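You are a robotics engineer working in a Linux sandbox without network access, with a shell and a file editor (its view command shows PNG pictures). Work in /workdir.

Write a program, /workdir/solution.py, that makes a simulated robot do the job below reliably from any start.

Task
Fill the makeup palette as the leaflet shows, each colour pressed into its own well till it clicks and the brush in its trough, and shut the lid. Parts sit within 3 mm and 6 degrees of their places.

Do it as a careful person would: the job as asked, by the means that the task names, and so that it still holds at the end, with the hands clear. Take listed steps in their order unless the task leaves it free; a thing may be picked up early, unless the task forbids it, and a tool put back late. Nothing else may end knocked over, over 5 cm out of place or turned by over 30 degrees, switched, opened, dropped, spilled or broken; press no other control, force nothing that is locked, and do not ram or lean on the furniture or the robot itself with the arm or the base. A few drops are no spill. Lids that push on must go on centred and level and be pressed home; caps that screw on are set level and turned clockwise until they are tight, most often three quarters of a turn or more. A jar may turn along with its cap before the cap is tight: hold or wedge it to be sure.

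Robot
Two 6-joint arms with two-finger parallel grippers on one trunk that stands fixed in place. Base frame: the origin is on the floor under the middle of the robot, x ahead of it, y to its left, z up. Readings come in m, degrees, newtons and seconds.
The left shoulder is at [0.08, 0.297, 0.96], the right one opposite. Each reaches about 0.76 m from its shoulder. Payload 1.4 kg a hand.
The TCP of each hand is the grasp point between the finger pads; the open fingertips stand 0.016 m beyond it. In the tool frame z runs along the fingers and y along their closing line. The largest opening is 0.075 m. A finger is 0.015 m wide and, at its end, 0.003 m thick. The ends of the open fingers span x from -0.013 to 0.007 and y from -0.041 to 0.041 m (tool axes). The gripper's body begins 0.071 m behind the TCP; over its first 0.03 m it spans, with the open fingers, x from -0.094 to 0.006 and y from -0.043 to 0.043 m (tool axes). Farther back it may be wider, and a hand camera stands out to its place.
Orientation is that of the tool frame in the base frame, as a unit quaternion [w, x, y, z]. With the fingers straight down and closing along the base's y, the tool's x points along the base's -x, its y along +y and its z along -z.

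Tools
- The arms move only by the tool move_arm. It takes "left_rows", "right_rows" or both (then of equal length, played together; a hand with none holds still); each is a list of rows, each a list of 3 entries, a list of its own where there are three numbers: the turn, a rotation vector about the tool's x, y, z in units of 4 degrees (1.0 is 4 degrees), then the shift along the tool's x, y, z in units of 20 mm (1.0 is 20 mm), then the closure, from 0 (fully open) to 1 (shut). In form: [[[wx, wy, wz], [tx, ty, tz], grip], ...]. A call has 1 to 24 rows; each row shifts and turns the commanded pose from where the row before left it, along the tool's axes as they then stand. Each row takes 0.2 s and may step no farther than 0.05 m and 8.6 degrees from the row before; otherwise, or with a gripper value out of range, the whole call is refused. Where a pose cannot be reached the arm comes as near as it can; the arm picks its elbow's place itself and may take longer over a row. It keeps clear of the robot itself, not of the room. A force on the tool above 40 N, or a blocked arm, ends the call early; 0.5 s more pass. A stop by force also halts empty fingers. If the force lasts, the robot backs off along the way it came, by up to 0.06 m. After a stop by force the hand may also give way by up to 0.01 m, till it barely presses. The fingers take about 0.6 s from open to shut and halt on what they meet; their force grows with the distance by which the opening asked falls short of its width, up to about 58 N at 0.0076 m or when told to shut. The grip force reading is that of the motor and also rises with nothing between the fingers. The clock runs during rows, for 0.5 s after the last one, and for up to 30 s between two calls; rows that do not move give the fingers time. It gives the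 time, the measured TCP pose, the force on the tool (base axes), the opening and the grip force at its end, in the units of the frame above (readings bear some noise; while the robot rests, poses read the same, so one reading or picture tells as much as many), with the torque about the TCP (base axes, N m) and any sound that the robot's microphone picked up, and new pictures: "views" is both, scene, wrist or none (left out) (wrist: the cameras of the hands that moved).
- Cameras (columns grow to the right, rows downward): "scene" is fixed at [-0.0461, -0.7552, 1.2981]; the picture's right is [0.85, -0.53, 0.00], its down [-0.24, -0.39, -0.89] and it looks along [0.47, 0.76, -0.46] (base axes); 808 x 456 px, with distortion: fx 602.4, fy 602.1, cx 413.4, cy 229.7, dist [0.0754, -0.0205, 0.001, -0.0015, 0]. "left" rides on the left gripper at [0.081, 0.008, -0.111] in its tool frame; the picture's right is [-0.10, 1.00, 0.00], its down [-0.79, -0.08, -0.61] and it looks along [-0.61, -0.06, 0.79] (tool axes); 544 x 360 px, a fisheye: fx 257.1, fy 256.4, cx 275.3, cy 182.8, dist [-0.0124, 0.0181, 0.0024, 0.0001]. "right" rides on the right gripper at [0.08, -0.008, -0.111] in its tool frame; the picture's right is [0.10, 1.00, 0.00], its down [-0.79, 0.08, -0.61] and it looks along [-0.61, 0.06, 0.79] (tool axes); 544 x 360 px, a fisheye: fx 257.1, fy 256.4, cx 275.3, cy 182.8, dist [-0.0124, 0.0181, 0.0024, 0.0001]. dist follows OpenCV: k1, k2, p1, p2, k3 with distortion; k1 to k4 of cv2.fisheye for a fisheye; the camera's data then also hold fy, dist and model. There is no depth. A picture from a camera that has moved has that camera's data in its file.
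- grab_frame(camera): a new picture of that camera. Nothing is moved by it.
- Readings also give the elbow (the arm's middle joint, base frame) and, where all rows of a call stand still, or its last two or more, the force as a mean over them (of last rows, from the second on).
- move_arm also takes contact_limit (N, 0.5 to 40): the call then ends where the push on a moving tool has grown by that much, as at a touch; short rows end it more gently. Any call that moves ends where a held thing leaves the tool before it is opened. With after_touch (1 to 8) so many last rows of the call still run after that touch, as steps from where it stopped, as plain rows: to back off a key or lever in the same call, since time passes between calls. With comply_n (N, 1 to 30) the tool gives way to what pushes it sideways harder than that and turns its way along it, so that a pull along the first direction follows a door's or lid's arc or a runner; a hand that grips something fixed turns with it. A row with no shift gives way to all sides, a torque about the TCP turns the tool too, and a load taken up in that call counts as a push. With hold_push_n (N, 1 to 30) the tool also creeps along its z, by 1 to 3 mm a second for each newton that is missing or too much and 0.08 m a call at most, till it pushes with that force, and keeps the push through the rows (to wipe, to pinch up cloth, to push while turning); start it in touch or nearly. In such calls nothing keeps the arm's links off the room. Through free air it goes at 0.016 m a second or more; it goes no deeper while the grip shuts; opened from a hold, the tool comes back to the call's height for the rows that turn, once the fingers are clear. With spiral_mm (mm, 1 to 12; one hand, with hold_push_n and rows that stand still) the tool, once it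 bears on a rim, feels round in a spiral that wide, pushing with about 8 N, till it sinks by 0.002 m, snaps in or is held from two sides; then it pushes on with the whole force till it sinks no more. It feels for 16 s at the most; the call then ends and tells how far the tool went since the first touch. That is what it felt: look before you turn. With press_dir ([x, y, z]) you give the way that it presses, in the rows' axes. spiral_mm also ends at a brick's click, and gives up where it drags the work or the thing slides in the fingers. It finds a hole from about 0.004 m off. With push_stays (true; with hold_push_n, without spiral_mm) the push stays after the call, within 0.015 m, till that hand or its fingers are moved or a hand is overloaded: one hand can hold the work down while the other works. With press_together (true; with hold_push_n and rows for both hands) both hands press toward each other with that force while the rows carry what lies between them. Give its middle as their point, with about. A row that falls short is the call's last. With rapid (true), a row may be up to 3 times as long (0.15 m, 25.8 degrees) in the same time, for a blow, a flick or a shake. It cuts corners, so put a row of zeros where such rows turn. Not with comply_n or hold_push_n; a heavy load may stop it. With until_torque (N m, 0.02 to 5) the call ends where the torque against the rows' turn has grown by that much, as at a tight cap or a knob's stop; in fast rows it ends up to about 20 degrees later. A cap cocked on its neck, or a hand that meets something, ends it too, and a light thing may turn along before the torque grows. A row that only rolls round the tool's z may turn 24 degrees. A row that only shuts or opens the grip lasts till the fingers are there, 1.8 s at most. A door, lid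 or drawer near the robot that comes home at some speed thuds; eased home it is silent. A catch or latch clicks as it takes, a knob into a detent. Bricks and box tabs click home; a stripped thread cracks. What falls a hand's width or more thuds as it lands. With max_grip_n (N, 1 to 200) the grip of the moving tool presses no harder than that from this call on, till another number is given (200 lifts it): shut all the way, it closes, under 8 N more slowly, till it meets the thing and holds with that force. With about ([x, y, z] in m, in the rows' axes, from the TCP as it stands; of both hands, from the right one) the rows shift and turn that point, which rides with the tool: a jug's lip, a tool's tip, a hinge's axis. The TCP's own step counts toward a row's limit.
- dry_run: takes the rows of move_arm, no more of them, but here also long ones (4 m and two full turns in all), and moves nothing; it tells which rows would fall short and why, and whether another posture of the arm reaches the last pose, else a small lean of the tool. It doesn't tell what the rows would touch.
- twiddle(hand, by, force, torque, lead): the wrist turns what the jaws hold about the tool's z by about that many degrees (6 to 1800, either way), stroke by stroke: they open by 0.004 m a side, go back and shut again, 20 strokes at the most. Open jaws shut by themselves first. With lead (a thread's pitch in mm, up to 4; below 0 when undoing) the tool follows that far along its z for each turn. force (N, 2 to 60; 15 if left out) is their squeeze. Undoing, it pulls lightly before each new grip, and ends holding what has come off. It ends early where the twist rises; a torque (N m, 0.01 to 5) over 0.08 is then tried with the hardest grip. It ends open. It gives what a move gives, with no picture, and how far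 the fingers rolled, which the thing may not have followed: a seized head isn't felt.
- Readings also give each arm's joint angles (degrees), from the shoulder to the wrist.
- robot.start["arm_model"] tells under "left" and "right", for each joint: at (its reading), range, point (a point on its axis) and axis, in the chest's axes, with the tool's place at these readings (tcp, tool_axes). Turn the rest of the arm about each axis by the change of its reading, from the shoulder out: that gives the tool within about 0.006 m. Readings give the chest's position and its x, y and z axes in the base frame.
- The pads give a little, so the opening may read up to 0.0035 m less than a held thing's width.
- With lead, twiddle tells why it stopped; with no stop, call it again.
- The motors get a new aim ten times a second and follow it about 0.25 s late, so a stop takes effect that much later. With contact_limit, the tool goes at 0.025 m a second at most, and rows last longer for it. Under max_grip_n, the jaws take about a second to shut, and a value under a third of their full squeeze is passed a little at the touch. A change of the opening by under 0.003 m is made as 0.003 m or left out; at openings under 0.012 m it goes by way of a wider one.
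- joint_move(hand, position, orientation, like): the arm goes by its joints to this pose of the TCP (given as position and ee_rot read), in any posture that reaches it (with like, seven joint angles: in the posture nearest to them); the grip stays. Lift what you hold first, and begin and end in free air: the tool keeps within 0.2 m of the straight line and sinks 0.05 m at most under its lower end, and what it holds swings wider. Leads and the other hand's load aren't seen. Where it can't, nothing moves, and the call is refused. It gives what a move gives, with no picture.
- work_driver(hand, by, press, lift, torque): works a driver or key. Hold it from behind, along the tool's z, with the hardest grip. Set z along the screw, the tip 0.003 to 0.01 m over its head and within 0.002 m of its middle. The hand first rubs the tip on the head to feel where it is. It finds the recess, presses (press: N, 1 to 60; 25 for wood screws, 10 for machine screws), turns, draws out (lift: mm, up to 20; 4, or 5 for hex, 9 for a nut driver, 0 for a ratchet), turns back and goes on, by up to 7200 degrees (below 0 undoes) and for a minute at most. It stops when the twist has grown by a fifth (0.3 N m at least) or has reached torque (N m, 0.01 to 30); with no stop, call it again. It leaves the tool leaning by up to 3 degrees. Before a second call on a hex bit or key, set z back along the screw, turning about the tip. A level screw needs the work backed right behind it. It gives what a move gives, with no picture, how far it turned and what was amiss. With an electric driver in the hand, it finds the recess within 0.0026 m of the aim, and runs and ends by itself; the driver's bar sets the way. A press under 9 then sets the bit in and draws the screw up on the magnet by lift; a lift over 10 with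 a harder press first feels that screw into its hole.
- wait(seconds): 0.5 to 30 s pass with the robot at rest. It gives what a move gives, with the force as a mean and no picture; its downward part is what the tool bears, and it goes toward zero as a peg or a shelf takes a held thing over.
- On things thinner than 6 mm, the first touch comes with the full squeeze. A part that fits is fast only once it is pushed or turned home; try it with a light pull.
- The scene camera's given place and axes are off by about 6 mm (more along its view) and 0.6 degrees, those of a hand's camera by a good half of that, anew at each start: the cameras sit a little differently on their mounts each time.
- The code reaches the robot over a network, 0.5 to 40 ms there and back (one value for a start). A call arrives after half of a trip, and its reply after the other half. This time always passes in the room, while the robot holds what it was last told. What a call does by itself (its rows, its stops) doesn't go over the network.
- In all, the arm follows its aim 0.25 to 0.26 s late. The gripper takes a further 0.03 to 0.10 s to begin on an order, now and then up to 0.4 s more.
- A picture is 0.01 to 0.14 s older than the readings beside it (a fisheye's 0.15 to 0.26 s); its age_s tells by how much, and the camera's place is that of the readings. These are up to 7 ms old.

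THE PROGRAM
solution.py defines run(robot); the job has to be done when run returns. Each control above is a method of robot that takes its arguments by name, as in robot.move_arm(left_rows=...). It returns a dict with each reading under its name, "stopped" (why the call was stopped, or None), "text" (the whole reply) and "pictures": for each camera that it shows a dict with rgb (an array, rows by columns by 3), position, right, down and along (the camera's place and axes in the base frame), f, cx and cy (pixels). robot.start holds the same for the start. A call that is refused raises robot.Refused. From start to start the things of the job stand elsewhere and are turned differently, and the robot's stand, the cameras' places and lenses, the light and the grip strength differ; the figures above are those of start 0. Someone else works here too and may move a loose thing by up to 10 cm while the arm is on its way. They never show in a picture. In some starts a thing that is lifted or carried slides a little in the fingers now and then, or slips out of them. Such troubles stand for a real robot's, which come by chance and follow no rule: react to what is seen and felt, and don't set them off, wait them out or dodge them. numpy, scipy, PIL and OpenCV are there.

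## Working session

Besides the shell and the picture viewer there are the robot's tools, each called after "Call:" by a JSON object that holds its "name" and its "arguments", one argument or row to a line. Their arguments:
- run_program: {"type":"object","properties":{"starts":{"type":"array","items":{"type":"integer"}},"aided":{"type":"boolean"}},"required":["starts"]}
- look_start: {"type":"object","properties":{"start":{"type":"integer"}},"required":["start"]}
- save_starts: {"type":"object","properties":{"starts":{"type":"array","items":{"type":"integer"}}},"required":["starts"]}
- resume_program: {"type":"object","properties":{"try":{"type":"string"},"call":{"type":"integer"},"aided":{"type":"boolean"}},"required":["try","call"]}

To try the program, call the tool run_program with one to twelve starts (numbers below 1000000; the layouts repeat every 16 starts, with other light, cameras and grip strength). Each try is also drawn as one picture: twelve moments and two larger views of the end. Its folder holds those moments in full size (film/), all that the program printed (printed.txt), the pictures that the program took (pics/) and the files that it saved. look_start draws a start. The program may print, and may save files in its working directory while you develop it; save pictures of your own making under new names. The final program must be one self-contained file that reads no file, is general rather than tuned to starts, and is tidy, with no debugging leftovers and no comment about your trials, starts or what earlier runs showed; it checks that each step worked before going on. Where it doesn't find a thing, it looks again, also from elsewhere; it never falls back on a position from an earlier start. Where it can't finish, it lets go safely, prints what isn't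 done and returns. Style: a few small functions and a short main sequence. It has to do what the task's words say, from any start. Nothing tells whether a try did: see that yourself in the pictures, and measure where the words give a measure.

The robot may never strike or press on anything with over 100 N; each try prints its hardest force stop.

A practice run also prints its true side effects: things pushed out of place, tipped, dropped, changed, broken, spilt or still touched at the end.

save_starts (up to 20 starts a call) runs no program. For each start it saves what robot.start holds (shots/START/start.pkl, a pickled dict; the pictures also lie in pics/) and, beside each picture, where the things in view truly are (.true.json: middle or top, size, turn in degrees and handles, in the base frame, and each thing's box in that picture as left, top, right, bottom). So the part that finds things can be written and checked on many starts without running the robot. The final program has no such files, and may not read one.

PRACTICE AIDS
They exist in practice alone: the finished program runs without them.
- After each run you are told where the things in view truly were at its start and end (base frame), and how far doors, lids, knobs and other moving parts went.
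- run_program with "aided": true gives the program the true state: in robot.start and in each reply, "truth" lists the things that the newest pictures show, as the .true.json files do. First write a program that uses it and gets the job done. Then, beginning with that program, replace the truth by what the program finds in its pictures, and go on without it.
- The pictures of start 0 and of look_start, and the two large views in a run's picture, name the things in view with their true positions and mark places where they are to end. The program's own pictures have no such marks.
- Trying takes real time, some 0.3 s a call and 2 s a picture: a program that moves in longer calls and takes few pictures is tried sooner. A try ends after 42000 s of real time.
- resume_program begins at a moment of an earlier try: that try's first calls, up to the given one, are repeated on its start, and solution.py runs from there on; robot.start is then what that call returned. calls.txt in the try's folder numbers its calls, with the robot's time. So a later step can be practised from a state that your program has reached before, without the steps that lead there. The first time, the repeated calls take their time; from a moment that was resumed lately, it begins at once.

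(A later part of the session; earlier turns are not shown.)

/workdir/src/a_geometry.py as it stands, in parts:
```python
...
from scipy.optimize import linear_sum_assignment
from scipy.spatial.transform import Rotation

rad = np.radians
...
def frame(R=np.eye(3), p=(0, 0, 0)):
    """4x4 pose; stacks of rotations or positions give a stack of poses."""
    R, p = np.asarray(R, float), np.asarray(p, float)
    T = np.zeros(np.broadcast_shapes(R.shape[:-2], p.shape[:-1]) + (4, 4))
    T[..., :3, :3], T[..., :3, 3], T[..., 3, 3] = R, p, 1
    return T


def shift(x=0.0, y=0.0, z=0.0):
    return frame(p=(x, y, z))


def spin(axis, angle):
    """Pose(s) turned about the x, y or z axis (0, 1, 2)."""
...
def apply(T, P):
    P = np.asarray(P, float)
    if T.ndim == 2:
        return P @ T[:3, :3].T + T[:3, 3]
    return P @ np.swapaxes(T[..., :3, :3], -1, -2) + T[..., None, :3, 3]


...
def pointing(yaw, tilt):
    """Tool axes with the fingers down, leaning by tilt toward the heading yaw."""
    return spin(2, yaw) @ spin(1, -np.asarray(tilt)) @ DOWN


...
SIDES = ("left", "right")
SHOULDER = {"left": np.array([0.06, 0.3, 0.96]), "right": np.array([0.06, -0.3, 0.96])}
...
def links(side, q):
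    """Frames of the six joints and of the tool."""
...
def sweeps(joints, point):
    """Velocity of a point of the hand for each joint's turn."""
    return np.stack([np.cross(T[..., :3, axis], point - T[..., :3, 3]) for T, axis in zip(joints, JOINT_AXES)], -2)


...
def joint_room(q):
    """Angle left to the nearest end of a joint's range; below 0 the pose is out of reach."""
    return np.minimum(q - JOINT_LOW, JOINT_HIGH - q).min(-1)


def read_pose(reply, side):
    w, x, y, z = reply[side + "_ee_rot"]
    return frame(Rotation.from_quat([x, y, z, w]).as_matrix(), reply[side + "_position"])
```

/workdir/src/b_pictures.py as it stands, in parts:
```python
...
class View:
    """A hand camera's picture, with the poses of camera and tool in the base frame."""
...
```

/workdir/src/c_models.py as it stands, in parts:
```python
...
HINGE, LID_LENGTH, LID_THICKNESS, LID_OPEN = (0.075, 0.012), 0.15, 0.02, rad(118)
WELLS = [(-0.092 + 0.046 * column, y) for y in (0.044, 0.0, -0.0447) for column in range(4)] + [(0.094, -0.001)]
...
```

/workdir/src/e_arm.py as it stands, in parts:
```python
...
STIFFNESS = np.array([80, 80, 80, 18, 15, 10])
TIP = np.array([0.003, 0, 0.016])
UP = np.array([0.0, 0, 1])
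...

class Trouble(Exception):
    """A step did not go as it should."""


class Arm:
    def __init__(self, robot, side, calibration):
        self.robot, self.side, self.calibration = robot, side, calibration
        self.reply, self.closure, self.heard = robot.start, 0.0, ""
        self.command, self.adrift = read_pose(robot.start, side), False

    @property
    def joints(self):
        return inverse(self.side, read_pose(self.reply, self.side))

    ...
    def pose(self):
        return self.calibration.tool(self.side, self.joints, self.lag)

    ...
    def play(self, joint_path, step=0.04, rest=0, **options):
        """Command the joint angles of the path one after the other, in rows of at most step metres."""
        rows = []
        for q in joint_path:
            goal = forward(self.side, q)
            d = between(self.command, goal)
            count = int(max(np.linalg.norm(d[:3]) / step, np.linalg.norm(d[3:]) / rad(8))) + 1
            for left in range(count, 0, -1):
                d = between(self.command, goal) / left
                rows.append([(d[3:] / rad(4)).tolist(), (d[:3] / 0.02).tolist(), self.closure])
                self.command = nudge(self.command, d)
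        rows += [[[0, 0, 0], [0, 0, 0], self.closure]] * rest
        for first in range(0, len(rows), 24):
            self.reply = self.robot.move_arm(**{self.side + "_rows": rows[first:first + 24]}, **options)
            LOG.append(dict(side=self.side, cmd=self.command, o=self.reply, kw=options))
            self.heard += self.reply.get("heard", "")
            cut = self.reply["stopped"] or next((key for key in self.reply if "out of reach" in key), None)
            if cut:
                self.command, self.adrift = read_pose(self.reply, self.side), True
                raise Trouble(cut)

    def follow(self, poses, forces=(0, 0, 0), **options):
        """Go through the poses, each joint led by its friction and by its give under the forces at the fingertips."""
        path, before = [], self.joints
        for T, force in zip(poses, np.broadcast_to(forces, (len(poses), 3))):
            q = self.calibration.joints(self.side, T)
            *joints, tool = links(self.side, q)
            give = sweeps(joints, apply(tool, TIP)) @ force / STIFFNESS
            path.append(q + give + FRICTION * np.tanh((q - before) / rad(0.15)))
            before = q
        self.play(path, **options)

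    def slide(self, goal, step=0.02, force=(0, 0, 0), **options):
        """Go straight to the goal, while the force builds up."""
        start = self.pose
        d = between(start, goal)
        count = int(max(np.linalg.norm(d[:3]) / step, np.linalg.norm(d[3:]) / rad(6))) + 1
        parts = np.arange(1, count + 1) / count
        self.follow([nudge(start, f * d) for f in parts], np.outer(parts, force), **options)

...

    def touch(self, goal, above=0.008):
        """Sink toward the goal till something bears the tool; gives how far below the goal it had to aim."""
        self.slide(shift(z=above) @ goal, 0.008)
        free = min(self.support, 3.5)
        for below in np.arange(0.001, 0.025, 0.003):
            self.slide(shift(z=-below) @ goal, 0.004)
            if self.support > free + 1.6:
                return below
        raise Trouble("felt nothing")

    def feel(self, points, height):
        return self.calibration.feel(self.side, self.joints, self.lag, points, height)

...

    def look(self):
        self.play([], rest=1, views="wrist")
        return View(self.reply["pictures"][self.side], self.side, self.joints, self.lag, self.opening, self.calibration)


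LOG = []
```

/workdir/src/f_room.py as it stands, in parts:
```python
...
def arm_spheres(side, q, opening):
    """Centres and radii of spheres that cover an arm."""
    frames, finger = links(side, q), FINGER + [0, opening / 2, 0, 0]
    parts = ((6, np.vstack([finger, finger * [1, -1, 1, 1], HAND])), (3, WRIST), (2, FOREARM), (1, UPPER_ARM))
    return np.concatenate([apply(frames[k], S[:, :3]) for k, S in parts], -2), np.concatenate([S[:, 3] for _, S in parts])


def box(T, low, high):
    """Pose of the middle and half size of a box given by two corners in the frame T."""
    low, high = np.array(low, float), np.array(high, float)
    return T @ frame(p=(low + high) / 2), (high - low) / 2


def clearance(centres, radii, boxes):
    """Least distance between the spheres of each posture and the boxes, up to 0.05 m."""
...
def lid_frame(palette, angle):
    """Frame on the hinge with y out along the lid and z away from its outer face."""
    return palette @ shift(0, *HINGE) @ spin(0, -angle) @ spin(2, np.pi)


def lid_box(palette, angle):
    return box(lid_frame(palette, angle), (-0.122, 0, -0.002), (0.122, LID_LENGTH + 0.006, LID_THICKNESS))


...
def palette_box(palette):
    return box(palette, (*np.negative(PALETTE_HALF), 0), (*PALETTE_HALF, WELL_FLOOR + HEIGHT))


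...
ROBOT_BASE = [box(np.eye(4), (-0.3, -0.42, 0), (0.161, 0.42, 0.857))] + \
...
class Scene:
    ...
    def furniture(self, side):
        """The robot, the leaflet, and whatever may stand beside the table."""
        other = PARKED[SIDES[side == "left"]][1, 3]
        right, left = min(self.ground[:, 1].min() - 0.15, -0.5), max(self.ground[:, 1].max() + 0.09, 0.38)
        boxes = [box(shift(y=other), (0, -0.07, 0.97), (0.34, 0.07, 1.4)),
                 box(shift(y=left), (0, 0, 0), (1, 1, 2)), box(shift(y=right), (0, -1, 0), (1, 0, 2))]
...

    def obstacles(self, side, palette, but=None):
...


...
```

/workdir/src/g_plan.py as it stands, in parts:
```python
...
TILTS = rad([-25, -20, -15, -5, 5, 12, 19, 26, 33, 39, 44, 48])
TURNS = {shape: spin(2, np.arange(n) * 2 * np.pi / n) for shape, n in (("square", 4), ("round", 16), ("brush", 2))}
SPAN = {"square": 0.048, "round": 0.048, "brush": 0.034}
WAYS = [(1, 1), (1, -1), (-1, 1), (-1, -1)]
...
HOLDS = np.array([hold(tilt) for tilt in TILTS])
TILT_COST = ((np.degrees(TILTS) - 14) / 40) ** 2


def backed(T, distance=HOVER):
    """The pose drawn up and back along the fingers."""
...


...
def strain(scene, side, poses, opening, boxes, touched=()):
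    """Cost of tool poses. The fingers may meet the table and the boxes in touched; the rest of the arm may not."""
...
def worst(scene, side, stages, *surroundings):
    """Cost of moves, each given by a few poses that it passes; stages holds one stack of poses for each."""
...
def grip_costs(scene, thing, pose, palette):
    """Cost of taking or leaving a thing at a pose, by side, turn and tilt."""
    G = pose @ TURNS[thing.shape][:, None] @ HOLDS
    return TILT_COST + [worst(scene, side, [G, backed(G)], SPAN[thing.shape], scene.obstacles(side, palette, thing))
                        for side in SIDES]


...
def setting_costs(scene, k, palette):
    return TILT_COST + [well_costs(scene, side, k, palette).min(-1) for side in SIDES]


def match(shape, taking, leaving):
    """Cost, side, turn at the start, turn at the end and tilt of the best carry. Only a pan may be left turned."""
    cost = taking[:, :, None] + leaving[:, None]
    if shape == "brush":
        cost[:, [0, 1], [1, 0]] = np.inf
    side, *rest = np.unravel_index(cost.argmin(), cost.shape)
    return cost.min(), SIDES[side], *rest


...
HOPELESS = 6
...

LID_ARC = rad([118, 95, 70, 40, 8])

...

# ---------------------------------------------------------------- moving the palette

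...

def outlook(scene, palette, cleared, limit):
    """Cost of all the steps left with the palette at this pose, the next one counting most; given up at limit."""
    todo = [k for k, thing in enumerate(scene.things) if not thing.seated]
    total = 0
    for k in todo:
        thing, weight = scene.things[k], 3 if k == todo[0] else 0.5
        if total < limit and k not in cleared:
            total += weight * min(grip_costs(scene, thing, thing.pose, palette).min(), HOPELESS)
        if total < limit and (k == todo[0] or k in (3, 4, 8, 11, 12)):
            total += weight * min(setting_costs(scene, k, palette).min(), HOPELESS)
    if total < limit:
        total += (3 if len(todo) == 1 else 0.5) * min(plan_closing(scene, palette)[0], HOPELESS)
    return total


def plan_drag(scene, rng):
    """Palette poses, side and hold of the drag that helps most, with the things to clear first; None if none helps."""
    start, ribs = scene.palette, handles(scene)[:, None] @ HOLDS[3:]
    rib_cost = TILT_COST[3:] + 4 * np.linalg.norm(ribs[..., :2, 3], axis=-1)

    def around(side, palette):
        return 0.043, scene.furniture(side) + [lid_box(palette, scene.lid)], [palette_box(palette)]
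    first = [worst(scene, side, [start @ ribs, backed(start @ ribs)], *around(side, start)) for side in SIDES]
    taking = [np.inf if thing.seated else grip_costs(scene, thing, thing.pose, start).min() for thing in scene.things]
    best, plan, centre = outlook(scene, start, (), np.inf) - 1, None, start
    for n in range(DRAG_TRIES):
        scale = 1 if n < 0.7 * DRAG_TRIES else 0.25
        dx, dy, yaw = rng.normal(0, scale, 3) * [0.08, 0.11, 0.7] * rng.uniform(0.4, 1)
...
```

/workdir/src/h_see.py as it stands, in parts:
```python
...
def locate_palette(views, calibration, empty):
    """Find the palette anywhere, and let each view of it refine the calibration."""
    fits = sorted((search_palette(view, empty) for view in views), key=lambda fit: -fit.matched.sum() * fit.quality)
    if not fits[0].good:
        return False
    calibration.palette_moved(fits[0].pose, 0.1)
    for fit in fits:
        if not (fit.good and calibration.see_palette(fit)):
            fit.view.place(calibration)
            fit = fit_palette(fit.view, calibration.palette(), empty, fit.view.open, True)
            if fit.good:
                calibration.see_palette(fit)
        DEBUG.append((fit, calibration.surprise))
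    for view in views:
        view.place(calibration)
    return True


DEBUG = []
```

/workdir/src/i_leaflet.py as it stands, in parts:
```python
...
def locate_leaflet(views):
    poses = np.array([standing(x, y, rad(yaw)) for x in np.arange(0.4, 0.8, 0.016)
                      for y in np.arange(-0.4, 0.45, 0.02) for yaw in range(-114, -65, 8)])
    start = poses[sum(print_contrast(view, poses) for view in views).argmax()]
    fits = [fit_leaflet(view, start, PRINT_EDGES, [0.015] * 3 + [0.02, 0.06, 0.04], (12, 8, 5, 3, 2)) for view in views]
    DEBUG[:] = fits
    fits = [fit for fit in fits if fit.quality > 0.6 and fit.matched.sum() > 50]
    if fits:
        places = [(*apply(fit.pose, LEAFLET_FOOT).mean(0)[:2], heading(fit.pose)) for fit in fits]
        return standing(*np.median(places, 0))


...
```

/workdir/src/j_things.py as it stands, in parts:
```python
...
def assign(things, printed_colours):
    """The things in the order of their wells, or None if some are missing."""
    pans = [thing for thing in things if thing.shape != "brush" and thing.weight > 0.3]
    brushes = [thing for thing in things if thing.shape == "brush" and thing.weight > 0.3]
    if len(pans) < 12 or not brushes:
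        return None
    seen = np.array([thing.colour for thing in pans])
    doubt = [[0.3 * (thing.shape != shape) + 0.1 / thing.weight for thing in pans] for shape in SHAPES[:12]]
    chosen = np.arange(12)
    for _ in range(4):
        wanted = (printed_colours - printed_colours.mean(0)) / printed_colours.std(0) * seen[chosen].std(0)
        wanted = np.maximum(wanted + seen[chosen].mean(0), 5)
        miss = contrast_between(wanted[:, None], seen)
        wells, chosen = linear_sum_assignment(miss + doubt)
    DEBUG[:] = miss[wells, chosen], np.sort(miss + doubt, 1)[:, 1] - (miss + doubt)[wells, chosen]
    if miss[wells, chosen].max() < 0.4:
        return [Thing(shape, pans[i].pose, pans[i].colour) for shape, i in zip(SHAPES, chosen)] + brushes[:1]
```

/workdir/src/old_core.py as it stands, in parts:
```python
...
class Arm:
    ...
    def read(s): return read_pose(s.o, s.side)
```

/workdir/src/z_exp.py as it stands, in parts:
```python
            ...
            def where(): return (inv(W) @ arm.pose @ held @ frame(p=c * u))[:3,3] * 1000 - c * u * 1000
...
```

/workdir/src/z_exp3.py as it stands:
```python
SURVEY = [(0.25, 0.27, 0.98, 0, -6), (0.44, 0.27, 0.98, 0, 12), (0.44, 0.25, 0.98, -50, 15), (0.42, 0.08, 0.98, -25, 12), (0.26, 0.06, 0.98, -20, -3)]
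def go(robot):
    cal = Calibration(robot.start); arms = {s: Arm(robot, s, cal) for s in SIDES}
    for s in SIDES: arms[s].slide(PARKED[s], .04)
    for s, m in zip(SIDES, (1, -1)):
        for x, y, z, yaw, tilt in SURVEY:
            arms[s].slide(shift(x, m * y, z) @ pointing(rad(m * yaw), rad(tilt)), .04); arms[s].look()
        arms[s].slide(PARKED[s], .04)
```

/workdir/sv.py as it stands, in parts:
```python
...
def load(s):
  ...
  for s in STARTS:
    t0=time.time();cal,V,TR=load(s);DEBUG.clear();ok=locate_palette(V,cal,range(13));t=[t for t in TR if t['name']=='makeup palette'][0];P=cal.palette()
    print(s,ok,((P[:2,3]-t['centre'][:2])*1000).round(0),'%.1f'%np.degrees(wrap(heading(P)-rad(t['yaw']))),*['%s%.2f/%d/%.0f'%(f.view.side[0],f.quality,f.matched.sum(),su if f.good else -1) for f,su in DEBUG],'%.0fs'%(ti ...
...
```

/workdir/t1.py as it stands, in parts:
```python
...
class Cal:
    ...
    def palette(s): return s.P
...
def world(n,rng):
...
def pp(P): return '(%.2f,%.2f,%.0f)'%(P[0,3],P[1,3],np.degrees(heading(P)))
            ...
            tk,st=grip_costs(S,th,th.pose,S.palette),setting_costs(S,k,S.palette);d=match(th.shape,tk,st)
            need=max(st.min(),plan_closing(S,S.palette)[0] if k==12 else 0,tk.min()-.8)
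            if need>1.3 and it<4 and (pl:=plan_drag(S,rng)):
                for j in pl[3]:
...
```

```bash
cd /workdir; df -h . | tail -1; du -sh runs; ls runs/018_start17/pics | head -5; python3 - <<'E'
import pickle
for r in ('015_start16','016_start16','018_start17','014_start16'):
    d=pickle.load(open(f'runs/{r}/log.pkl','rb'))
    S=set()
    for e in d['log']:
        o=e['o']
        for k,v in o.items():
            if k in('stopped','heard') and v: S.add((k,v))
            elif not k.startswith(('left_','right_','chest')) and k not in('t','text','pictures','truth','stopped','heard'): S.add((k,str(v)[:80]))
    print(r,S)
print([k for k in o])
E
```

```text
/dev/vda        252G  3.1G   79G   4% /
797M	runs
000_left.json
000_left.png
000_right.json
000_right.png
000_scene.json
015_start16 {("right joints allow a turn about the tool's z of", '[110.0, -130.0]'), ("right joints allow a turn about the tool's z of", '[60.0, -180.0]'), ("right joints allow a turn about the tool's z of", '[170.0, -70.0]'), ("right joints allow a turn about the tool's z of", '[100.0, -130.0]'), ("right joints allow a turn about the tool's z of", '[30.0, -210.0]'), ("right joints allow a turn about the tool's z of", '[90.0, -150.0]'), ("right joints allow a turn about the tool's z of", '[100.0, -140.0]'), ('stopped', 'stopped in row 1 (right hand): the force on the tool passed its limit at 40 N (the readings are from after the stop); the commanded pose is now the measured one'), ("right joints allow a turn about the tool's z of", '[80.0, -150.0]'), ("left joints allow a turn about the tool's z of", '[130.0, -130.0]'), ('stopped in row 1 (right hand)', 'the force on the tool passed its limit at 40 N (the readings are from after the '), ("right joints allow a turn about the tool's z of",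 '[80.0, -160.0]'), ('stops so far', '1, the hardest at 40 N'), ("right joints allow a turn about the tool's z of", '[120.0, -120.0]')}
016_start16 {("right joints allow a turn about the tool's z of", '[110.0, -130.0]'), ("right joints allow a turn about the tool's z of", '[60.0, -180.0]'), ("right joints allow a turn about the tool's z of", '[170.0, -70.0]'), ("right joints allow a turn about the tool's z of", '[80.0, -20.0]'), ("right joints allow a turn about the tool's z of", '[100.0, -130.0]'), ("right joints allow a turn about the tool's z of", '[130.0, -120.0]'), ("right joints allow a turn about the tool's z of", '[30.0, -210.0]'), ("right joints allow a turn about the tool's z of", '[90.0, -150.0]'), ("right joints allow a turn about the tool's z of", '[100.0, -140.0]'), ("right joints allow a turn about the tool's z of", '[80.0, -150.0]'), ("left joints allow a turn about the tool's z of", '[130.0, -130.0]'), ("right joints allow a turn about the tool's z of", '[120.0, -110.0]'), ("right joints allow a turn about the tool's z of", '[110.0, -120.0]'), ("right joints allow a turn about the tool's z of", '[80.0, -160.0]'), ("right joints allow a turn about the tool's z of", '[120.0, -120.0]'), ("right joints allow a turn about the tool's z of", '[90.0, -140.0]'), ("right joints allow a turn about the tool's z of", '[30.0, -20.0]')}
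018_start17 {("right joints allow a turn about the tool's z of", '[110.0, -140.0]'), ("right joints allow a turn about the tool's z of", '[0.0, -140.0]'), ("right joints allow a turn about the tool's z of", '[60.0, -180.0]'), ("right joints allow a turn about the tool's z of", '[130.0, -120.0]'), ("right joints allow a turn about the tool's z of", '[190.0, -60.0]'), ('heard', 'click'), ("right joints allow a turn about the tool's z of", '[120.0, -130.0]'), ("right joints allow a turn about the tool's z of", '[130.0, -110.0]'), ("right joints allow a turn about the tool's z of", '[10.0, -140.0]'), ("right joints allow a turn about the tool's z of", '[100.0, -150.0]'), ("left joints allow a turn about the tool's z of", '[130.0, -130.0]'), ('head pan, tilt', '[-4.5, 68.0]'), ('right hand out of reach, approached as far as the arm can', "row 2 (row 2: the arm would meet the robot's body; short by 0.004 m and 1.0 degr")}
014_start16 {("left joints allow a turn about the tool's z of", '[140.0, -90.0]'), ("left joints allow a turn about the tool's z of", '[10.0, -80.0]'), ("left joints allow a turn about the tool's z of", '[160.0, -80.0]'), ("left joints allow a turn about the tool's z of", '[130.0, -110.0]'), ("left joints allow a turn about the tool's z of", '[0.0, -70.0]'), ("left joints allow a turn about the tool's z of", '[10.0, -70.0]'), ("left joints allow a turn about the tool's z of", '[180.0, -60.0]'), ("left joints allow a turn about the tool's z of", '[20.0, -80.0]'), ("left joints allow a turn about the tool's z of", '[160.0, -70.0]'), ("left joints allow a turn about the tool's z of", '[140.0, -100.0]'), ("left joints allow a turn about the tool's z of", '[120.0, -120.0]'), ("right joints allow a turn about the tool's z of", '[130.0, -130.0]'), ("left joints allow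 a turn about the tool's z of", '[20.0, -70.0]'), ("left joints allow a turn about the tool's z of", '[0.0, -80.0]'), ("left joints allow a turn about the tool's z of", '[150.0, -80.0]'), ("left joints allow a turn about the tool's z of", '[150.0, -90.0]'), ("left joints allow a turn about the tool's z of", '[60.0, -180.0]'), ("left joints allow a turn about the tool's z of", '[170.0, -70.0]')}
['stopped', 'text', 't', 'left_position', 'left_ee_rot', 'left_contact_force', 'left_torque', 'left_opening', 'left_grasp_force', 'left_joint angles', 'left_elbow', 'right_position', 'right_ee_rot', 'right_contact_force', 'right_torque', 'right_opening', 'right_grasp_force', 'right_joint angles', 'right_elbow', "left joints allow a turn about the tool's z of", 'chest position', 'chest axes', 'truth', 'pictures']
```

```bash
cd /workdir; export OMP_NUM_THREADS=1 OPENBLAS_NUM_THREADS=1; cp -r src /tmp/src_old; mkdir -p old; mv src/collect.py src/exp.py src/old_*.py src/z_exp.py src/z_exp2.py src/z_exp3.py src/z_help.py src/z_probe.py src/zz_exp8.txt old/; python3 - <<'E'
def sub(f,*pairs):
    s=open(f).read()
    for a,b in pairs:
        assert s.count(a)==1,(f,a,s.count(a))
        s=s.replace(a,b)
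    open(f,'w').write(s)
def cut(f,a,b,new):
    s=open(f).read();i=s.index(a);j=s.index(b,i) if b else len(s);open(f,'w').write(s[:i]+new+s[j:])
open('ed.py','w').write('''def sub(f,*pairs):
    f='/workdir/src/'+f+'.py';s=open(f).read()
    for a,b in pairs:
        assert s.count(a)==1,(f,a,s.count(a))
        s=s.replace(a,b)
    open(f,'w').write(s)
def cut(f,a,b,new):
    f='/workdir/src/'+f+'.py';s=open(f).read();i=s.index(a);j=s.index(b,i) if b else len(s);open(f,'w').write(s[:i]+new+s[j:])
''')
sub('src/a_geometry.py',('from scipy.spatial','from scipy.sparse.csgraph import dijkstra\nfrom scipy.spatial'))
sub('src/g_plan.py',
('SPAN = {','''GRIPS = {**TURNS, "square": spin(2, rad([way + askew for askew in (0, -15, 15) for way in (0, 90, 180, 270)]))}
SPAN = {'''),
('''TILT_COST = ((np.degrees(TILTS) - 14) / 40) ** 2
''','''TILT_COST = ((TILTS - rad(14)) / rad(40)) ** 2
STEEP_COST = ((TILTS - TILTS.clip(rad(-5), rad(35))) / rad(14)) ** 2
'''),
('''    G = pose @ TURNS[thing.shape][:, None] @ HOLDS
    return TILT_COST + [worst(scene, side, [G, backed(G)], SPAN[thing.shape], scene.obstacles(side, palette, thing))
                        for side in SIDES]
''','''    G = pose @ GRIPS[thing.shape][:, None] @ HOLDS
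    cost = TILT_COST + [worst(scene, side, [G, backed(G)], SPAN[thing.shape], scene.obstacles(side, palette, thing))
                        for side in SIDES]
    cost[:, len(TURNS[thing.shape]):] += 0.7
    return cost
'''),
('return TILT_COST + [well_costs','return TILT_COST + STEEP_COST + [well_costs'),
('leaving[:, None]\n','leaving[:, None, :len(TURNS[shape])]\n'),
)
cut('src/g_plan.py','LID_ARC =','# ---------------------------------------------------------------- moving the palette','''LID_ARC = rad([100, 80, 55, 30, 8])
LID_SPOT = np.array([0, 0.136, 0.013])


def stances(side, point):
    """Tool axes from which to work at a point, and their cost."""
    yaw, tilt = rad(list(itertools.product(range(-90, 91, 30), (-15, 0, 12, 22, 32, 40, 46)))).T
    toward = np.arctan2(*(point - SHOULDER[side])[1::-1])
    return pointing(toward + yaw, tilt), ((tilt - rad(12)) / rad(40)) ** 2 + 0.1 * yaw ** 2


def tip_at(point, axes):
    return frame(p=point) @ axes @ frame(p=-TIP)


def plan_press(scene, side, point, near=None):
    """Cost and pose for pressing hard on a point with shut fingers."""
    axes, cost = stances(side, point)
    G = tip_at(point, axes)
    cost += worst(scene, side, [G, backed(G, 0.03)], 0, scene.furniture(side) + [lid_box(scene.palette, scene.lid)] *
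                  int(scene.lid > 0.5), [palette_box(scene.palette)])
    for force in (15, 32):
        q = scene.calibration.joints(side, G)
        q += give(side, q, -force * UP)
        cost[(joint_room(q) < rad(1)) | (clearance(*arm_spheres(side, q, 0), ROBOT_BASE) < 0.01)] += 3
    if near is not None:
        cost += 0.3 * np.linalg.norm(G[:, :3, :3] - near[:3, :3], axis=(1, 2))
    return cost.min(), G[cost.argmin()]


def plan_closing(scene, palette):
    """Cost, side, first pose and point on the lid for hooking shut fingers over the lid and drawing it down."""
    best, lid = (np.inf,), lid_frame(palette, scene.lid)
    slim = box(lid, (-0.12, 0, 0), (0.12, LID_LENGTH, 0.012))
    spots = LID_SPOT + np.array([(x, 0, 0) for x in (-0.08, 0, 0.08)])[:, None, None]
    behind = np.array([(0, 0, z) for z in (0.018, 0.028, 0.04)])[:, None]
    for side in SIDES:
        axes, cost = stances(side, palette[:3, 3])
        first = tip_at(apply(lid, spots + behind), axes)
        cost = 0.5 * cost + 3 * behind[..., 2] + 0.5 * worst(
            scene, side, [first, backed(first, 0.02), backed(first, 0.04)], 0, scene.furniture(side) + [slim])
        along = np.zeros(cost.shape)
        for angle in LID_ARC[LID_ARC < scene.lid]:
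            left, lids = np.isfinite(cost + along), [lid_box(palette, max(angle - ahead, 0)) for ahead in (0, 0.25)]
            poses = tip_at(apply(lid_frame(palette, angle), spots + 0 * behind), axes)[left]
            along[left] = np.maximum(along[left], strain(scene, side, poses, 0, scene.furniture(side), lids))
        i = np.unravel_index((cost + along).argmin(), cost.shape)
        best = min(best, ((cost + along)[i], side, first[i], spots[i[0], 0, 0]), key=lambda plan: plan[0])
    return best


''')
sub('src/e_arm.py',
('''class Trouble(''','''def give(side, q, force):
    """How far each joint has to be told to go beyond q for the fingertips to push with this force."""
    *joints, tool = links(side, q)
    return sweeps(joints, (tool @ frame(p=TIP))[..., :3, 3]) @ force / STIFFNESS


class Trouble('''),
('''            *joints, tool = links(self.side, q)
            give = sweeps(joints, apply(tool, TIP)) @ force / STIFFNESS
            path.append(q + give + ''','''            path.append(q + give(self.side, q, force) + '''),
('''            LOG.append(dict(side=self.side, cmd=self.command, o=self.reply, kw=options))
''',''),
('''

LOG = []''','\n\n'),
('''read_pose(robot.start, side), False
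''','''read_pose(robot.start, side), False
        self.load, self.held, self.view = None, None, None
'''))
cut('src/e_arm.py','    def touch(','    def feel(','''    def settle(self, goal, slack=(0.002, 0.002, 0.002), tries=4):
        """Go to the goal, aiming past it where friction holds the arm back; tells how far off it ends."""
        lead = np.zeros(3)
        for _ in range(tries):
            self.slide(frame(p=lead) @ goal, 0.008)
            miss = goal[:3, 3] - self.pose[:3, 3]
            if (np.abs(miss) < slack).all():
                break
            lead = np.where(lead * miss < 0, 0, lead) + 0.6 * miss
        return miss

    def touch(self, goal, above=0.008, beyond=True):
        """Sink to the goal, or beyond it, till something bears the tool; gives how far below the goal it aimed."""
        self.slide(shift(z=above) @ goal, 0.008)
        free = min(self.support, 3.5)
        for below in np.arange(0.001, 0.025, 0.003):
            self.slide(shift(z=-below) @ goal, 0.004)
            if self.support > free + 1.6 or not beyond and self.pose[2, 3] < goal[2, 3]:
                return below
        raise Trouble("felt nothing")

    def press(self, sound):
        """Push down harder and harder till the sound is heard, and ease off."""
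        here = self.pose
        for force in range(8, 41, 4):
            self.follow([here] * 2, np.outer([2 - force, -force], UP))
            if sound in self.heard or self.support > 29:
                break
        self.follow([here] * 3, np.outer([-force / 2, -force / 5, 0], UP))
        return sound in self.heard

''')
cut('src/e_arm.py','    def look(',None,'''    def look(self):
        self.play([], rest=1, views="wrist")
        self.view = View(self.reply["pictures"][self.side], self.side, self.joints, self.lag, self.opening, self.calibration)
        return self.view


''')
sub('src/h_see.py',('''        DEBUG.append((fit, calibration.surprise))
''',''),('''

DEBUG = []''','\n\n'))
sub('src/i_leaflet.py',('    DEBUG[:] = fits\n',''))
sub('src/j_things.py',('''    DEBUG[:] = miss[wells, chosen], np.sort(miss + doubt, 1)[:, 1] - (miss + doubt)[wells, chosen]
''',''))
E
sed -i 's/DEBUG.clear();//; s/,\*\[.%s%.2f\/%d\/%.0f.*for f,su in DEBUG\]//' sv.py; tail -3 sv.py; cat t1.py | head -8 >/dev/null; (python3 t1.py 0 1 2 3 4 5 6 7 & python3 t1.py 8 9 10 11 12 13 14 15; wait)
```

```text
    t0=time.time();cal,V,TR=load(s);ok=locate_palette(V,cal,range(13));t=[t for t in TR if t['name']=='makeup palette'][0];P=cal.palette()
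    print(s,ok,((P[:2,3]-t['centre'][:2])*1000).round(0),'%.1f'%np.degrees(wrap(heading(P)-rad(t['yaw']))),'%.0fs'%(time.time()-t0))
    pickle.dump((cal,V,TR),open(f'/tmp/sv{s}.pkl','wb'))
0 L26:0.3 L26:0.2 L26:0.2 L26:0.3 L12:0.0 L12:0.0 L12:0.2 L19:0.1 L12:0.0 R19:0.0 R12:0.0 R19:0.0 DRAGr(0.38,0.05,-74) R12:0.0 lid 0.2 6s
1 L26:0.2 r L26:0.2 L26:0.2 R26:0.3 L26:0.4 L19:0.3 L19:0.0 L26:0.2 R12:0.0 R12:0.0 R-5:0.6 r R12:0.0 R12:0.0 lid 0.3 2s
8 L33:0.5 L39:1.0 r R26:0.2 R33:0.5 L26:0.2 L26:0.4 R26:0.2 R12:0.0 R19:0.0 R12:0.0 R12:0.0 R12:0.0 DRAGr(0.48,-0.10,-42) R26:0.3 lid 0.2 10s
9 R-5:1.0 R33:1.2 R26:0.8 R26:0.6 r R19:0.0 R12:0.0 R12:0.0 R12:0.0 R-5:1.0 R5:0.2 R12:0.0 DRAGr(0.45,-0.12,176) R12:0.0 R5:0.2 lid 0.2 5s
2 L26:0.2 L26:0.2 R26:0.2 r R26:0.2 L12:0.0 L19:0.0 L19:0.1 L26:0.3 R19:0.1 L19:0.0 L19:0.0 R12:0.0 DRAGr(0.43,-0.00,-52) R12:0.0 lid 0.2 8s
10 r R12:0.5 R19:0.5 R12:0.5 L26:0.3 r R12:0.0 r R12:0.0 L26:0.2 R12:0.0 DRAGr(0.39,-0.02,138) R12:0.0 R12:0.1 R-5:1.0 R12:0.0 r R5:0.3 lid 0.2 10s
3 r R12:0.5 r R12:0.5 R19:0.5 R19:0.5 R26:0.2 R26:0.2 R12:0.0 R12:0.0 R26:0.2 R19:0.0 R12:0.0 R12:0.0 DRAGl(0.46,-0.01,145) R5:0.5 lid 0.2 10s
4 R26:0.2 L26:0.2 L26:0.4 r R26:0.2 L12:0.1 L12:0.0 L5:0.2 r R12:0.0 R12:0.0 R12:0.0 R12:0.0 R12:0.0 DRAGr(0.35,-0.01,-56) R12:0.2 lid 0.2 9s
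11 L26:0.2 R26:0.2 R26:0.6 R26:0.2 L12:0.0 L19:0.1 L26:0.3 R12:0.1 R12:0.0 DRAGr(0.36,-0.12,-73) R39:1.2 R12:0.0 R12:0.0 R12:0.0 lid 0.3 11s
12 L26:0.2 L26:0.5 R26:0.2 L33:0.8 L12:0.0 L12:0.0 L19:0.1 c9:0.0 DRAGr(0.46,-0.12,-36) r R12:0.0 R12:0.0 R12:0.0 DRAGr(0.45,-0.03,-36) R39:1.3 R19:0.0 r R12:0.5 lid 0.2 16s
5 r R39:1.5 r R39:1.5 r R39:1.6 DRAGr(0.60,-0.13,26) R33:1.1 r R26:0.3 r R26:0.2 r R26:0.2 r R33:0.6 r R19:0.1 R19:0.0 R26:0.2 R33:0.7 L-25:inf lid 0.2 26s
6 L26:0.2 L33:0.5 r R26:0.2 R26:0.2 L19:0.0 L26:0.2 R19:0.1 R26:0.3 R39:1.2 DRAGr(0.47,-0.04,-52) r R12:0.0 R12:0.0 R12:0.0 R12:0.0 lid 0.3 11s
13 DRAGr(0.48,-0.07,165) r R19:0.5 r R12:0.5 L33:0.9 L26:0.3 R26:0.2 L33:1.2 L26:0.2 L19:0.0 R26:0.2 L33:0.5 R19:0.0 R12:0.0 DRAGr(0.44,-0.01,148) R5:0.3 lid 0.2 28s
7 r R39:1.1 R33:0.8 R33:0.5 r R26:0.2 R33:0.5 R26:0.2 R19:0.1 r R19:0.0 R19:0.1 R19:0.0 R26:0.2 r R12:0.0 c12:0.3 DRAGr(0.54,-0.18,-159) R5:0.2 lid 0.2 9s
14 DRAGr(0.53,-0.11,-145) R33:0.9 R26:0.6 R26:0.2 R33:0.5 R33:0.6 r R26:0.2 r R12:0.0 R26:0.2 R33:0.5 R19:0.1 R12:0.0 R5:0.5 R5:0.2 lid 0.3 15s
15 c6:0.1 c12:inf DRAGr(0.46,-0.13,-119) L33:0.7 R26:0.2 R33:0.5 r R26:0.2 L26:0.2 L26:0.3 R12:0.0 R12:0.0 R12:0.0 R12:0.0 DRAGr(0.41,0.07,-113) r R19:0.1 R12:0.0 R12:0.0 lid 0.3 20s
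```

```bash
cd /workdir; export OMP_NUM_THREADS=1 OPENBLAS_NUM_THREADS=1; cat > t3.py <<'E'
from t1 import *
for n in range(16):
    S=world(n,np.random.default_rng(n));P=S.palette;c=plan_closing(S,P);b=S.things[12]
    for t in S.things[:12]: t.seated=True
    print(n,pp(P),'lid %.1f'%c[0],'brush',pp(b.pose),'take',grip_costs(S,b,b.pose,P).min((1,2)),'set',setting_costs(S,12,P).min(2).ravel(),'direct %.1f'%match('brush',grip_costs(S,b,b.pose,P),setting_costs(S,12,P))[0])
E
python3 t3.py
```

```text
0 (0.47,0.01,-89) lid inf brush (0.52,-0.29,-85) take [inf  0.] set [0.21  inf 0.    inf] direct 0.0
1 (0.38,-0.09,-82) lid 0.3 brush (0.38,-0.29,83) take [inf  0.] set [inf inf  0. inf] direct 0.0
2 (0.49,-0.01,-87) lid inf brush (0.52,-0.23,0) take [inf  0.] set [0.65  inf 0.    inf] direct 0.0
3 (0.47,-0.12,170) lid 0.2 brush (0.38,-0.30,-77) take [inf inf] set [0.02  inf  inf 0.06] direct inf
4 (0.38,-0.04,-90) lid 0.3 brush (0.52,-0.16,115) take [inf inf] set [0.21  inf 0.    inf] direct inf
5 (0.64,-0.05,71) lid 0.4 brush (0.68,-0.26,-151) take [ inf 0.39] set [inf inf inf inf] direct inf
6 (0.51,-0.05,-93) lid inf brush (0.44,-0.21,-2) take [ inf 0.01] set [1.97  inf 0.    inf] direct 0.0
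7 (0.58,-0.13,-93) lid inf brush (0.49,-0.34,-162) take [inf  0.] set [ inf  inf 0.02  inf] direct inf
8 (0.52,-0.08,-91) lid inf brush (0.64,-0.27,-5) take [ inf 0.33] set [inf inf  0. inf] direct 0.4
9 (0.46,-0.20,167) lid 0.2 brush (0.48,-0.36,-171) take [inf inf] set [0.29  inf  inf 0.06] direct inf
10 (0.39,-0.14,176) lid 0.2 brush (0.41,-0.36,-61) take [ inf 1.07] set [0.02  inf  inf 0.06] direct inf
11 (0.40,-0.15,-87) lid 0.3 brush (0.37,-0.39,-106) take [inf  0.] set [inf inf  0. inf] direct 0.0
12 (0.47,-0.03,-92) lid inf brush (0.61,-0.21,-161) take [ inf 0.75] set [0.57  inf 0.    inf] direct inf
13 (0.59,-0.08,-161) lid 0.2 brush (0.53,-0.25,-171) take [inf inf] set [0.53  inf 0.05 0.06] direct inf
14 (0.59,-0.17,-148) lid 0.4 brush (0.37,-0.34,91) take [inf  0.] set [ inf  inf 0.   0.97] direct 0.2
15 (0.58,0.03,179) lid 0.3 brush (0.49,-0.17,-60) take [ inf 1.56] set [0.02  inf  inf  inf] direct inf
```

```bash
cd /workdir; export OMP_NUM_THREADS=1 OPENBLAS_NUM_THREADS=1; python3 - <<'E'
from ed import *
sub('g_plan',('for x in (-0.08, 0, 0.08)','for x in (-0.103, 0, 0.103)'))
cut('g_plan','def outlook(','def plan_drag','''def outlook(scene, palette, cleared, limit):
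    """Cost of all the steps left with the palette at this pose, the next one counting most; given up at limit."""
    todo = [k for k, thing in enumerate(scene.things) if not thing.seated]
    total, later = 0, 0.5 if len(todo) > LAST_STEPS else 1.5
    for k in todo:
        thing, weight = scene.things[k], 3 if k == todo[0] else later
        if total < limit and (k == todo[0] or k in (3, 4, 8, 11, 12)):
            total += weight * min(setting_costs(scene, k, palette).min(), HOPELESS)
        if total < limit and k not in cleared:
            total += (3 if k == todo[0] else 0.5) * min(grip_costs(scene, thing, thing.pose, palette).min(), HOPELESS)
    if total < limit:
        total += later * min(plan_closing(scene, palette)[0], HOPELESS)
    return total


LAST_STEPS = 5


def worth_dragging(scene, k):
    """Whether step k is hard with the palette where it is; near the end, while there are still ribs to take, any step."""
    thing, late = scene.things[k], len(WELLS) - k <= LAST_STEPS
    costs = [setting_costs(scene, j, scene.palette).min() for j in range(k, len(WELLS) if late else k + 1)]
    costs += [grip_costs(scene, thing, thing.pose, scene.palette).min() - 0.8]
    return max(costs + ([plan_closing(scene, scene.palette)[0]] if late else [])) > 1.1


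''')
s=open('t1.py').read()
s=s.replace("            need=max(st.min(),plan_closing(S,S.palette)[0] if k==12 else 0,tk.min()-.8)\n","").replace("need>1.3 and it<4","it<4 and worth_dragging(S,k)")
open('t1.py','w').write(s)
E
(python3 t1.py 0 1 2 3 4 5 6 7 & python3 t1.py 8 9 10 11 12 13 14 15; wait)
```

```text
0 L26:0.3 L26:0.2 L26:0.2 L26:0.3 L12:0.0 L12:0.0 L12:0.2 L19:0.1 DRAGl(0.47,0.07,-57) L12:0.0 R19:0.0 R19:0.0 R19:0.0 R19:0.1 lid 0.2 9s
1 L26:0.2 r L26:0.2 L26:0.2 R26:0.3 L26:0.4 L19:0.3 L19:0.0 L26:0.2 R12:0.0 R12:0.0 R-5:0.6 r R12:0.0 R12:0.0 lid 0.3 2s
8 L33:0.5 L39:1.0 r R26:0.2 R33:0.5 L26:0.2 L26:0.4 R26:0.2 R12:0.0 DRAGr(0.49,-0.06,-38) R12:0.0 R12:0.0 R12:0.0 R12:0.0 R26:0.3 lid 0.2 22s
2 L26:0.2 L26:0.2 R26:0.2 r R26:0.2 L12:0.0 L19:0.0 L19:0.1 L26:0.3 DRAGl(0.48,-0.01,-105) R26:0.2 L19:0.0 L19:0.0 R12:0.0 R19:0.1 lid 0.7 12s
9 R-5:1.0 R33:1.2 R26:0.8 R26:0.6 r R19:0.0 R12:0.0 R12:0.0 R12:0.0 R-5:1.0 R5:0.2 R12:0.0 DRAGr(0.46,-0.12,176) R12:0.0 R5:0.2 lid 0.2 6s
3 r R12:0.5 r R12:0.5 R19:0.5 R19:0.5 R26:0.2 R26:0.2 R12:0.0 R12:0.0 R26:0.2 R19:0.0 R12:0.0 R12:0.0 DRAGl(0.47,-0.02,149) R5:0.5 lid 0.2 8s
4 R26:0.2 L26:0.2 L26:0.4 r R26:0.2 L12:0.1 L12:0.0 L5:0.2 r R12:0.0 R12:0.0 R12:0.0 R12:0.0 R12:0.0 DRAGr(0.36,0.00,-67) R19:0.4 lid 0.2 7s
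10 r R12:0.5 R19:0.5 R12:0.5 L26:0.3 r R12:0.0 r R12:0.0 L26:0.2 R12:0.0 DRAGr(0.39,-0.02,138) R12:0.0 R12:0.1 R-5:1.0 R12:0.0 r R5:0.3 lid 0.2 10s
11 L26:0.2 R26:0.2 R26:0.6 R26:0.2 L12:0.0 L19:0.1 L26:0.3 R12:0.1 R12:0.0 DRAGr(0.37,-0.09,-98) R39:1.2 R12:0.0 R12:0.0 R12:0.0 lid 0.2 11s
12 L26:0.2 L26:0.5 R26:0.2 L33:0.8 L12:0.0 L12:0.0 L19:0.1 c9:0.3 DRAGr(0.46,-0.13,-41) r R12:0.0 R12:0.0 R19:0.0 DRAGr(0.45,-0.03,-41) r R12:0.0 R19:0.0 r R12:0.0 lid 0.2 17s
5 r R39:1.5 r R39:1.5 r R39:1.6 DRAGr(0.60,-0.13,26) R33:1.1 r R26:0.3 r R26:0.2 r R26:0.2 r R33:0.6 DRAGr(0.57,-0.09,-49) R19:0.1 R12:0.0 R12:0.0 R19:0.0 r R33:1.0 lid 0.5 33s
6 L26:0.2 L33:0.5 r R26:0.2 R26:0.2 L19:0.0 L26:0.2 R19:0.1 R26:0.3 DRAGr(0.49,-0.04,-39) R26:0.2 r R12:0.0 R12:0.0 R12:0.0 R19:0.0 lid 0.2 18s
13 DRAGr(0.49,-0.07,164) r R19:0.5 r R12:0.5 L33:0.9 L26:0.3 R26:0.2 L33:1.2 L26:0.2 L19:0.0 R26:0.3 L33:0.5 R19:0.0 R12:0.0 DRAGr(0.47,-0.01,-177) R5:0.1 lid 0.2 30s
7 r R39:1.1 R33:0.8 R33:0.5 r R26:0.2 R33:0.5 R26:0.2 R19:0.1 r R19:0.0 DRAGr(0.52,-0.15,-46) R12:0.0 R12:0.0 R26:0.2 r R12:0.0 r R19:0.3 lid 0.3 16s
14 DRAGr(0.53,-0.11,-145) R33:0.9 R26:0.6 R26:0.2 R33:0.5 R33:0.6 r R26:0.2 r R12:0.0 R26:0.2 R33:0.5 R19:0.1 R12:0.0 R5:0.5 R5:0.2 lid 0.2 16s
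15 c6:0.1 c12:2.7 DRAGr(0.46,-0.10,-107) L26:0.3 R26:0.2 R33:0.5 r R26:0.2 L19:0.0 L26:0.2 R12:0.0 R12:0.0 L12:0.0 R12:0.0 DRAGr(0.40,0.02,-118) r R12:0.0 R12:0.0 R12:0.0 lid 0.2 25s
```

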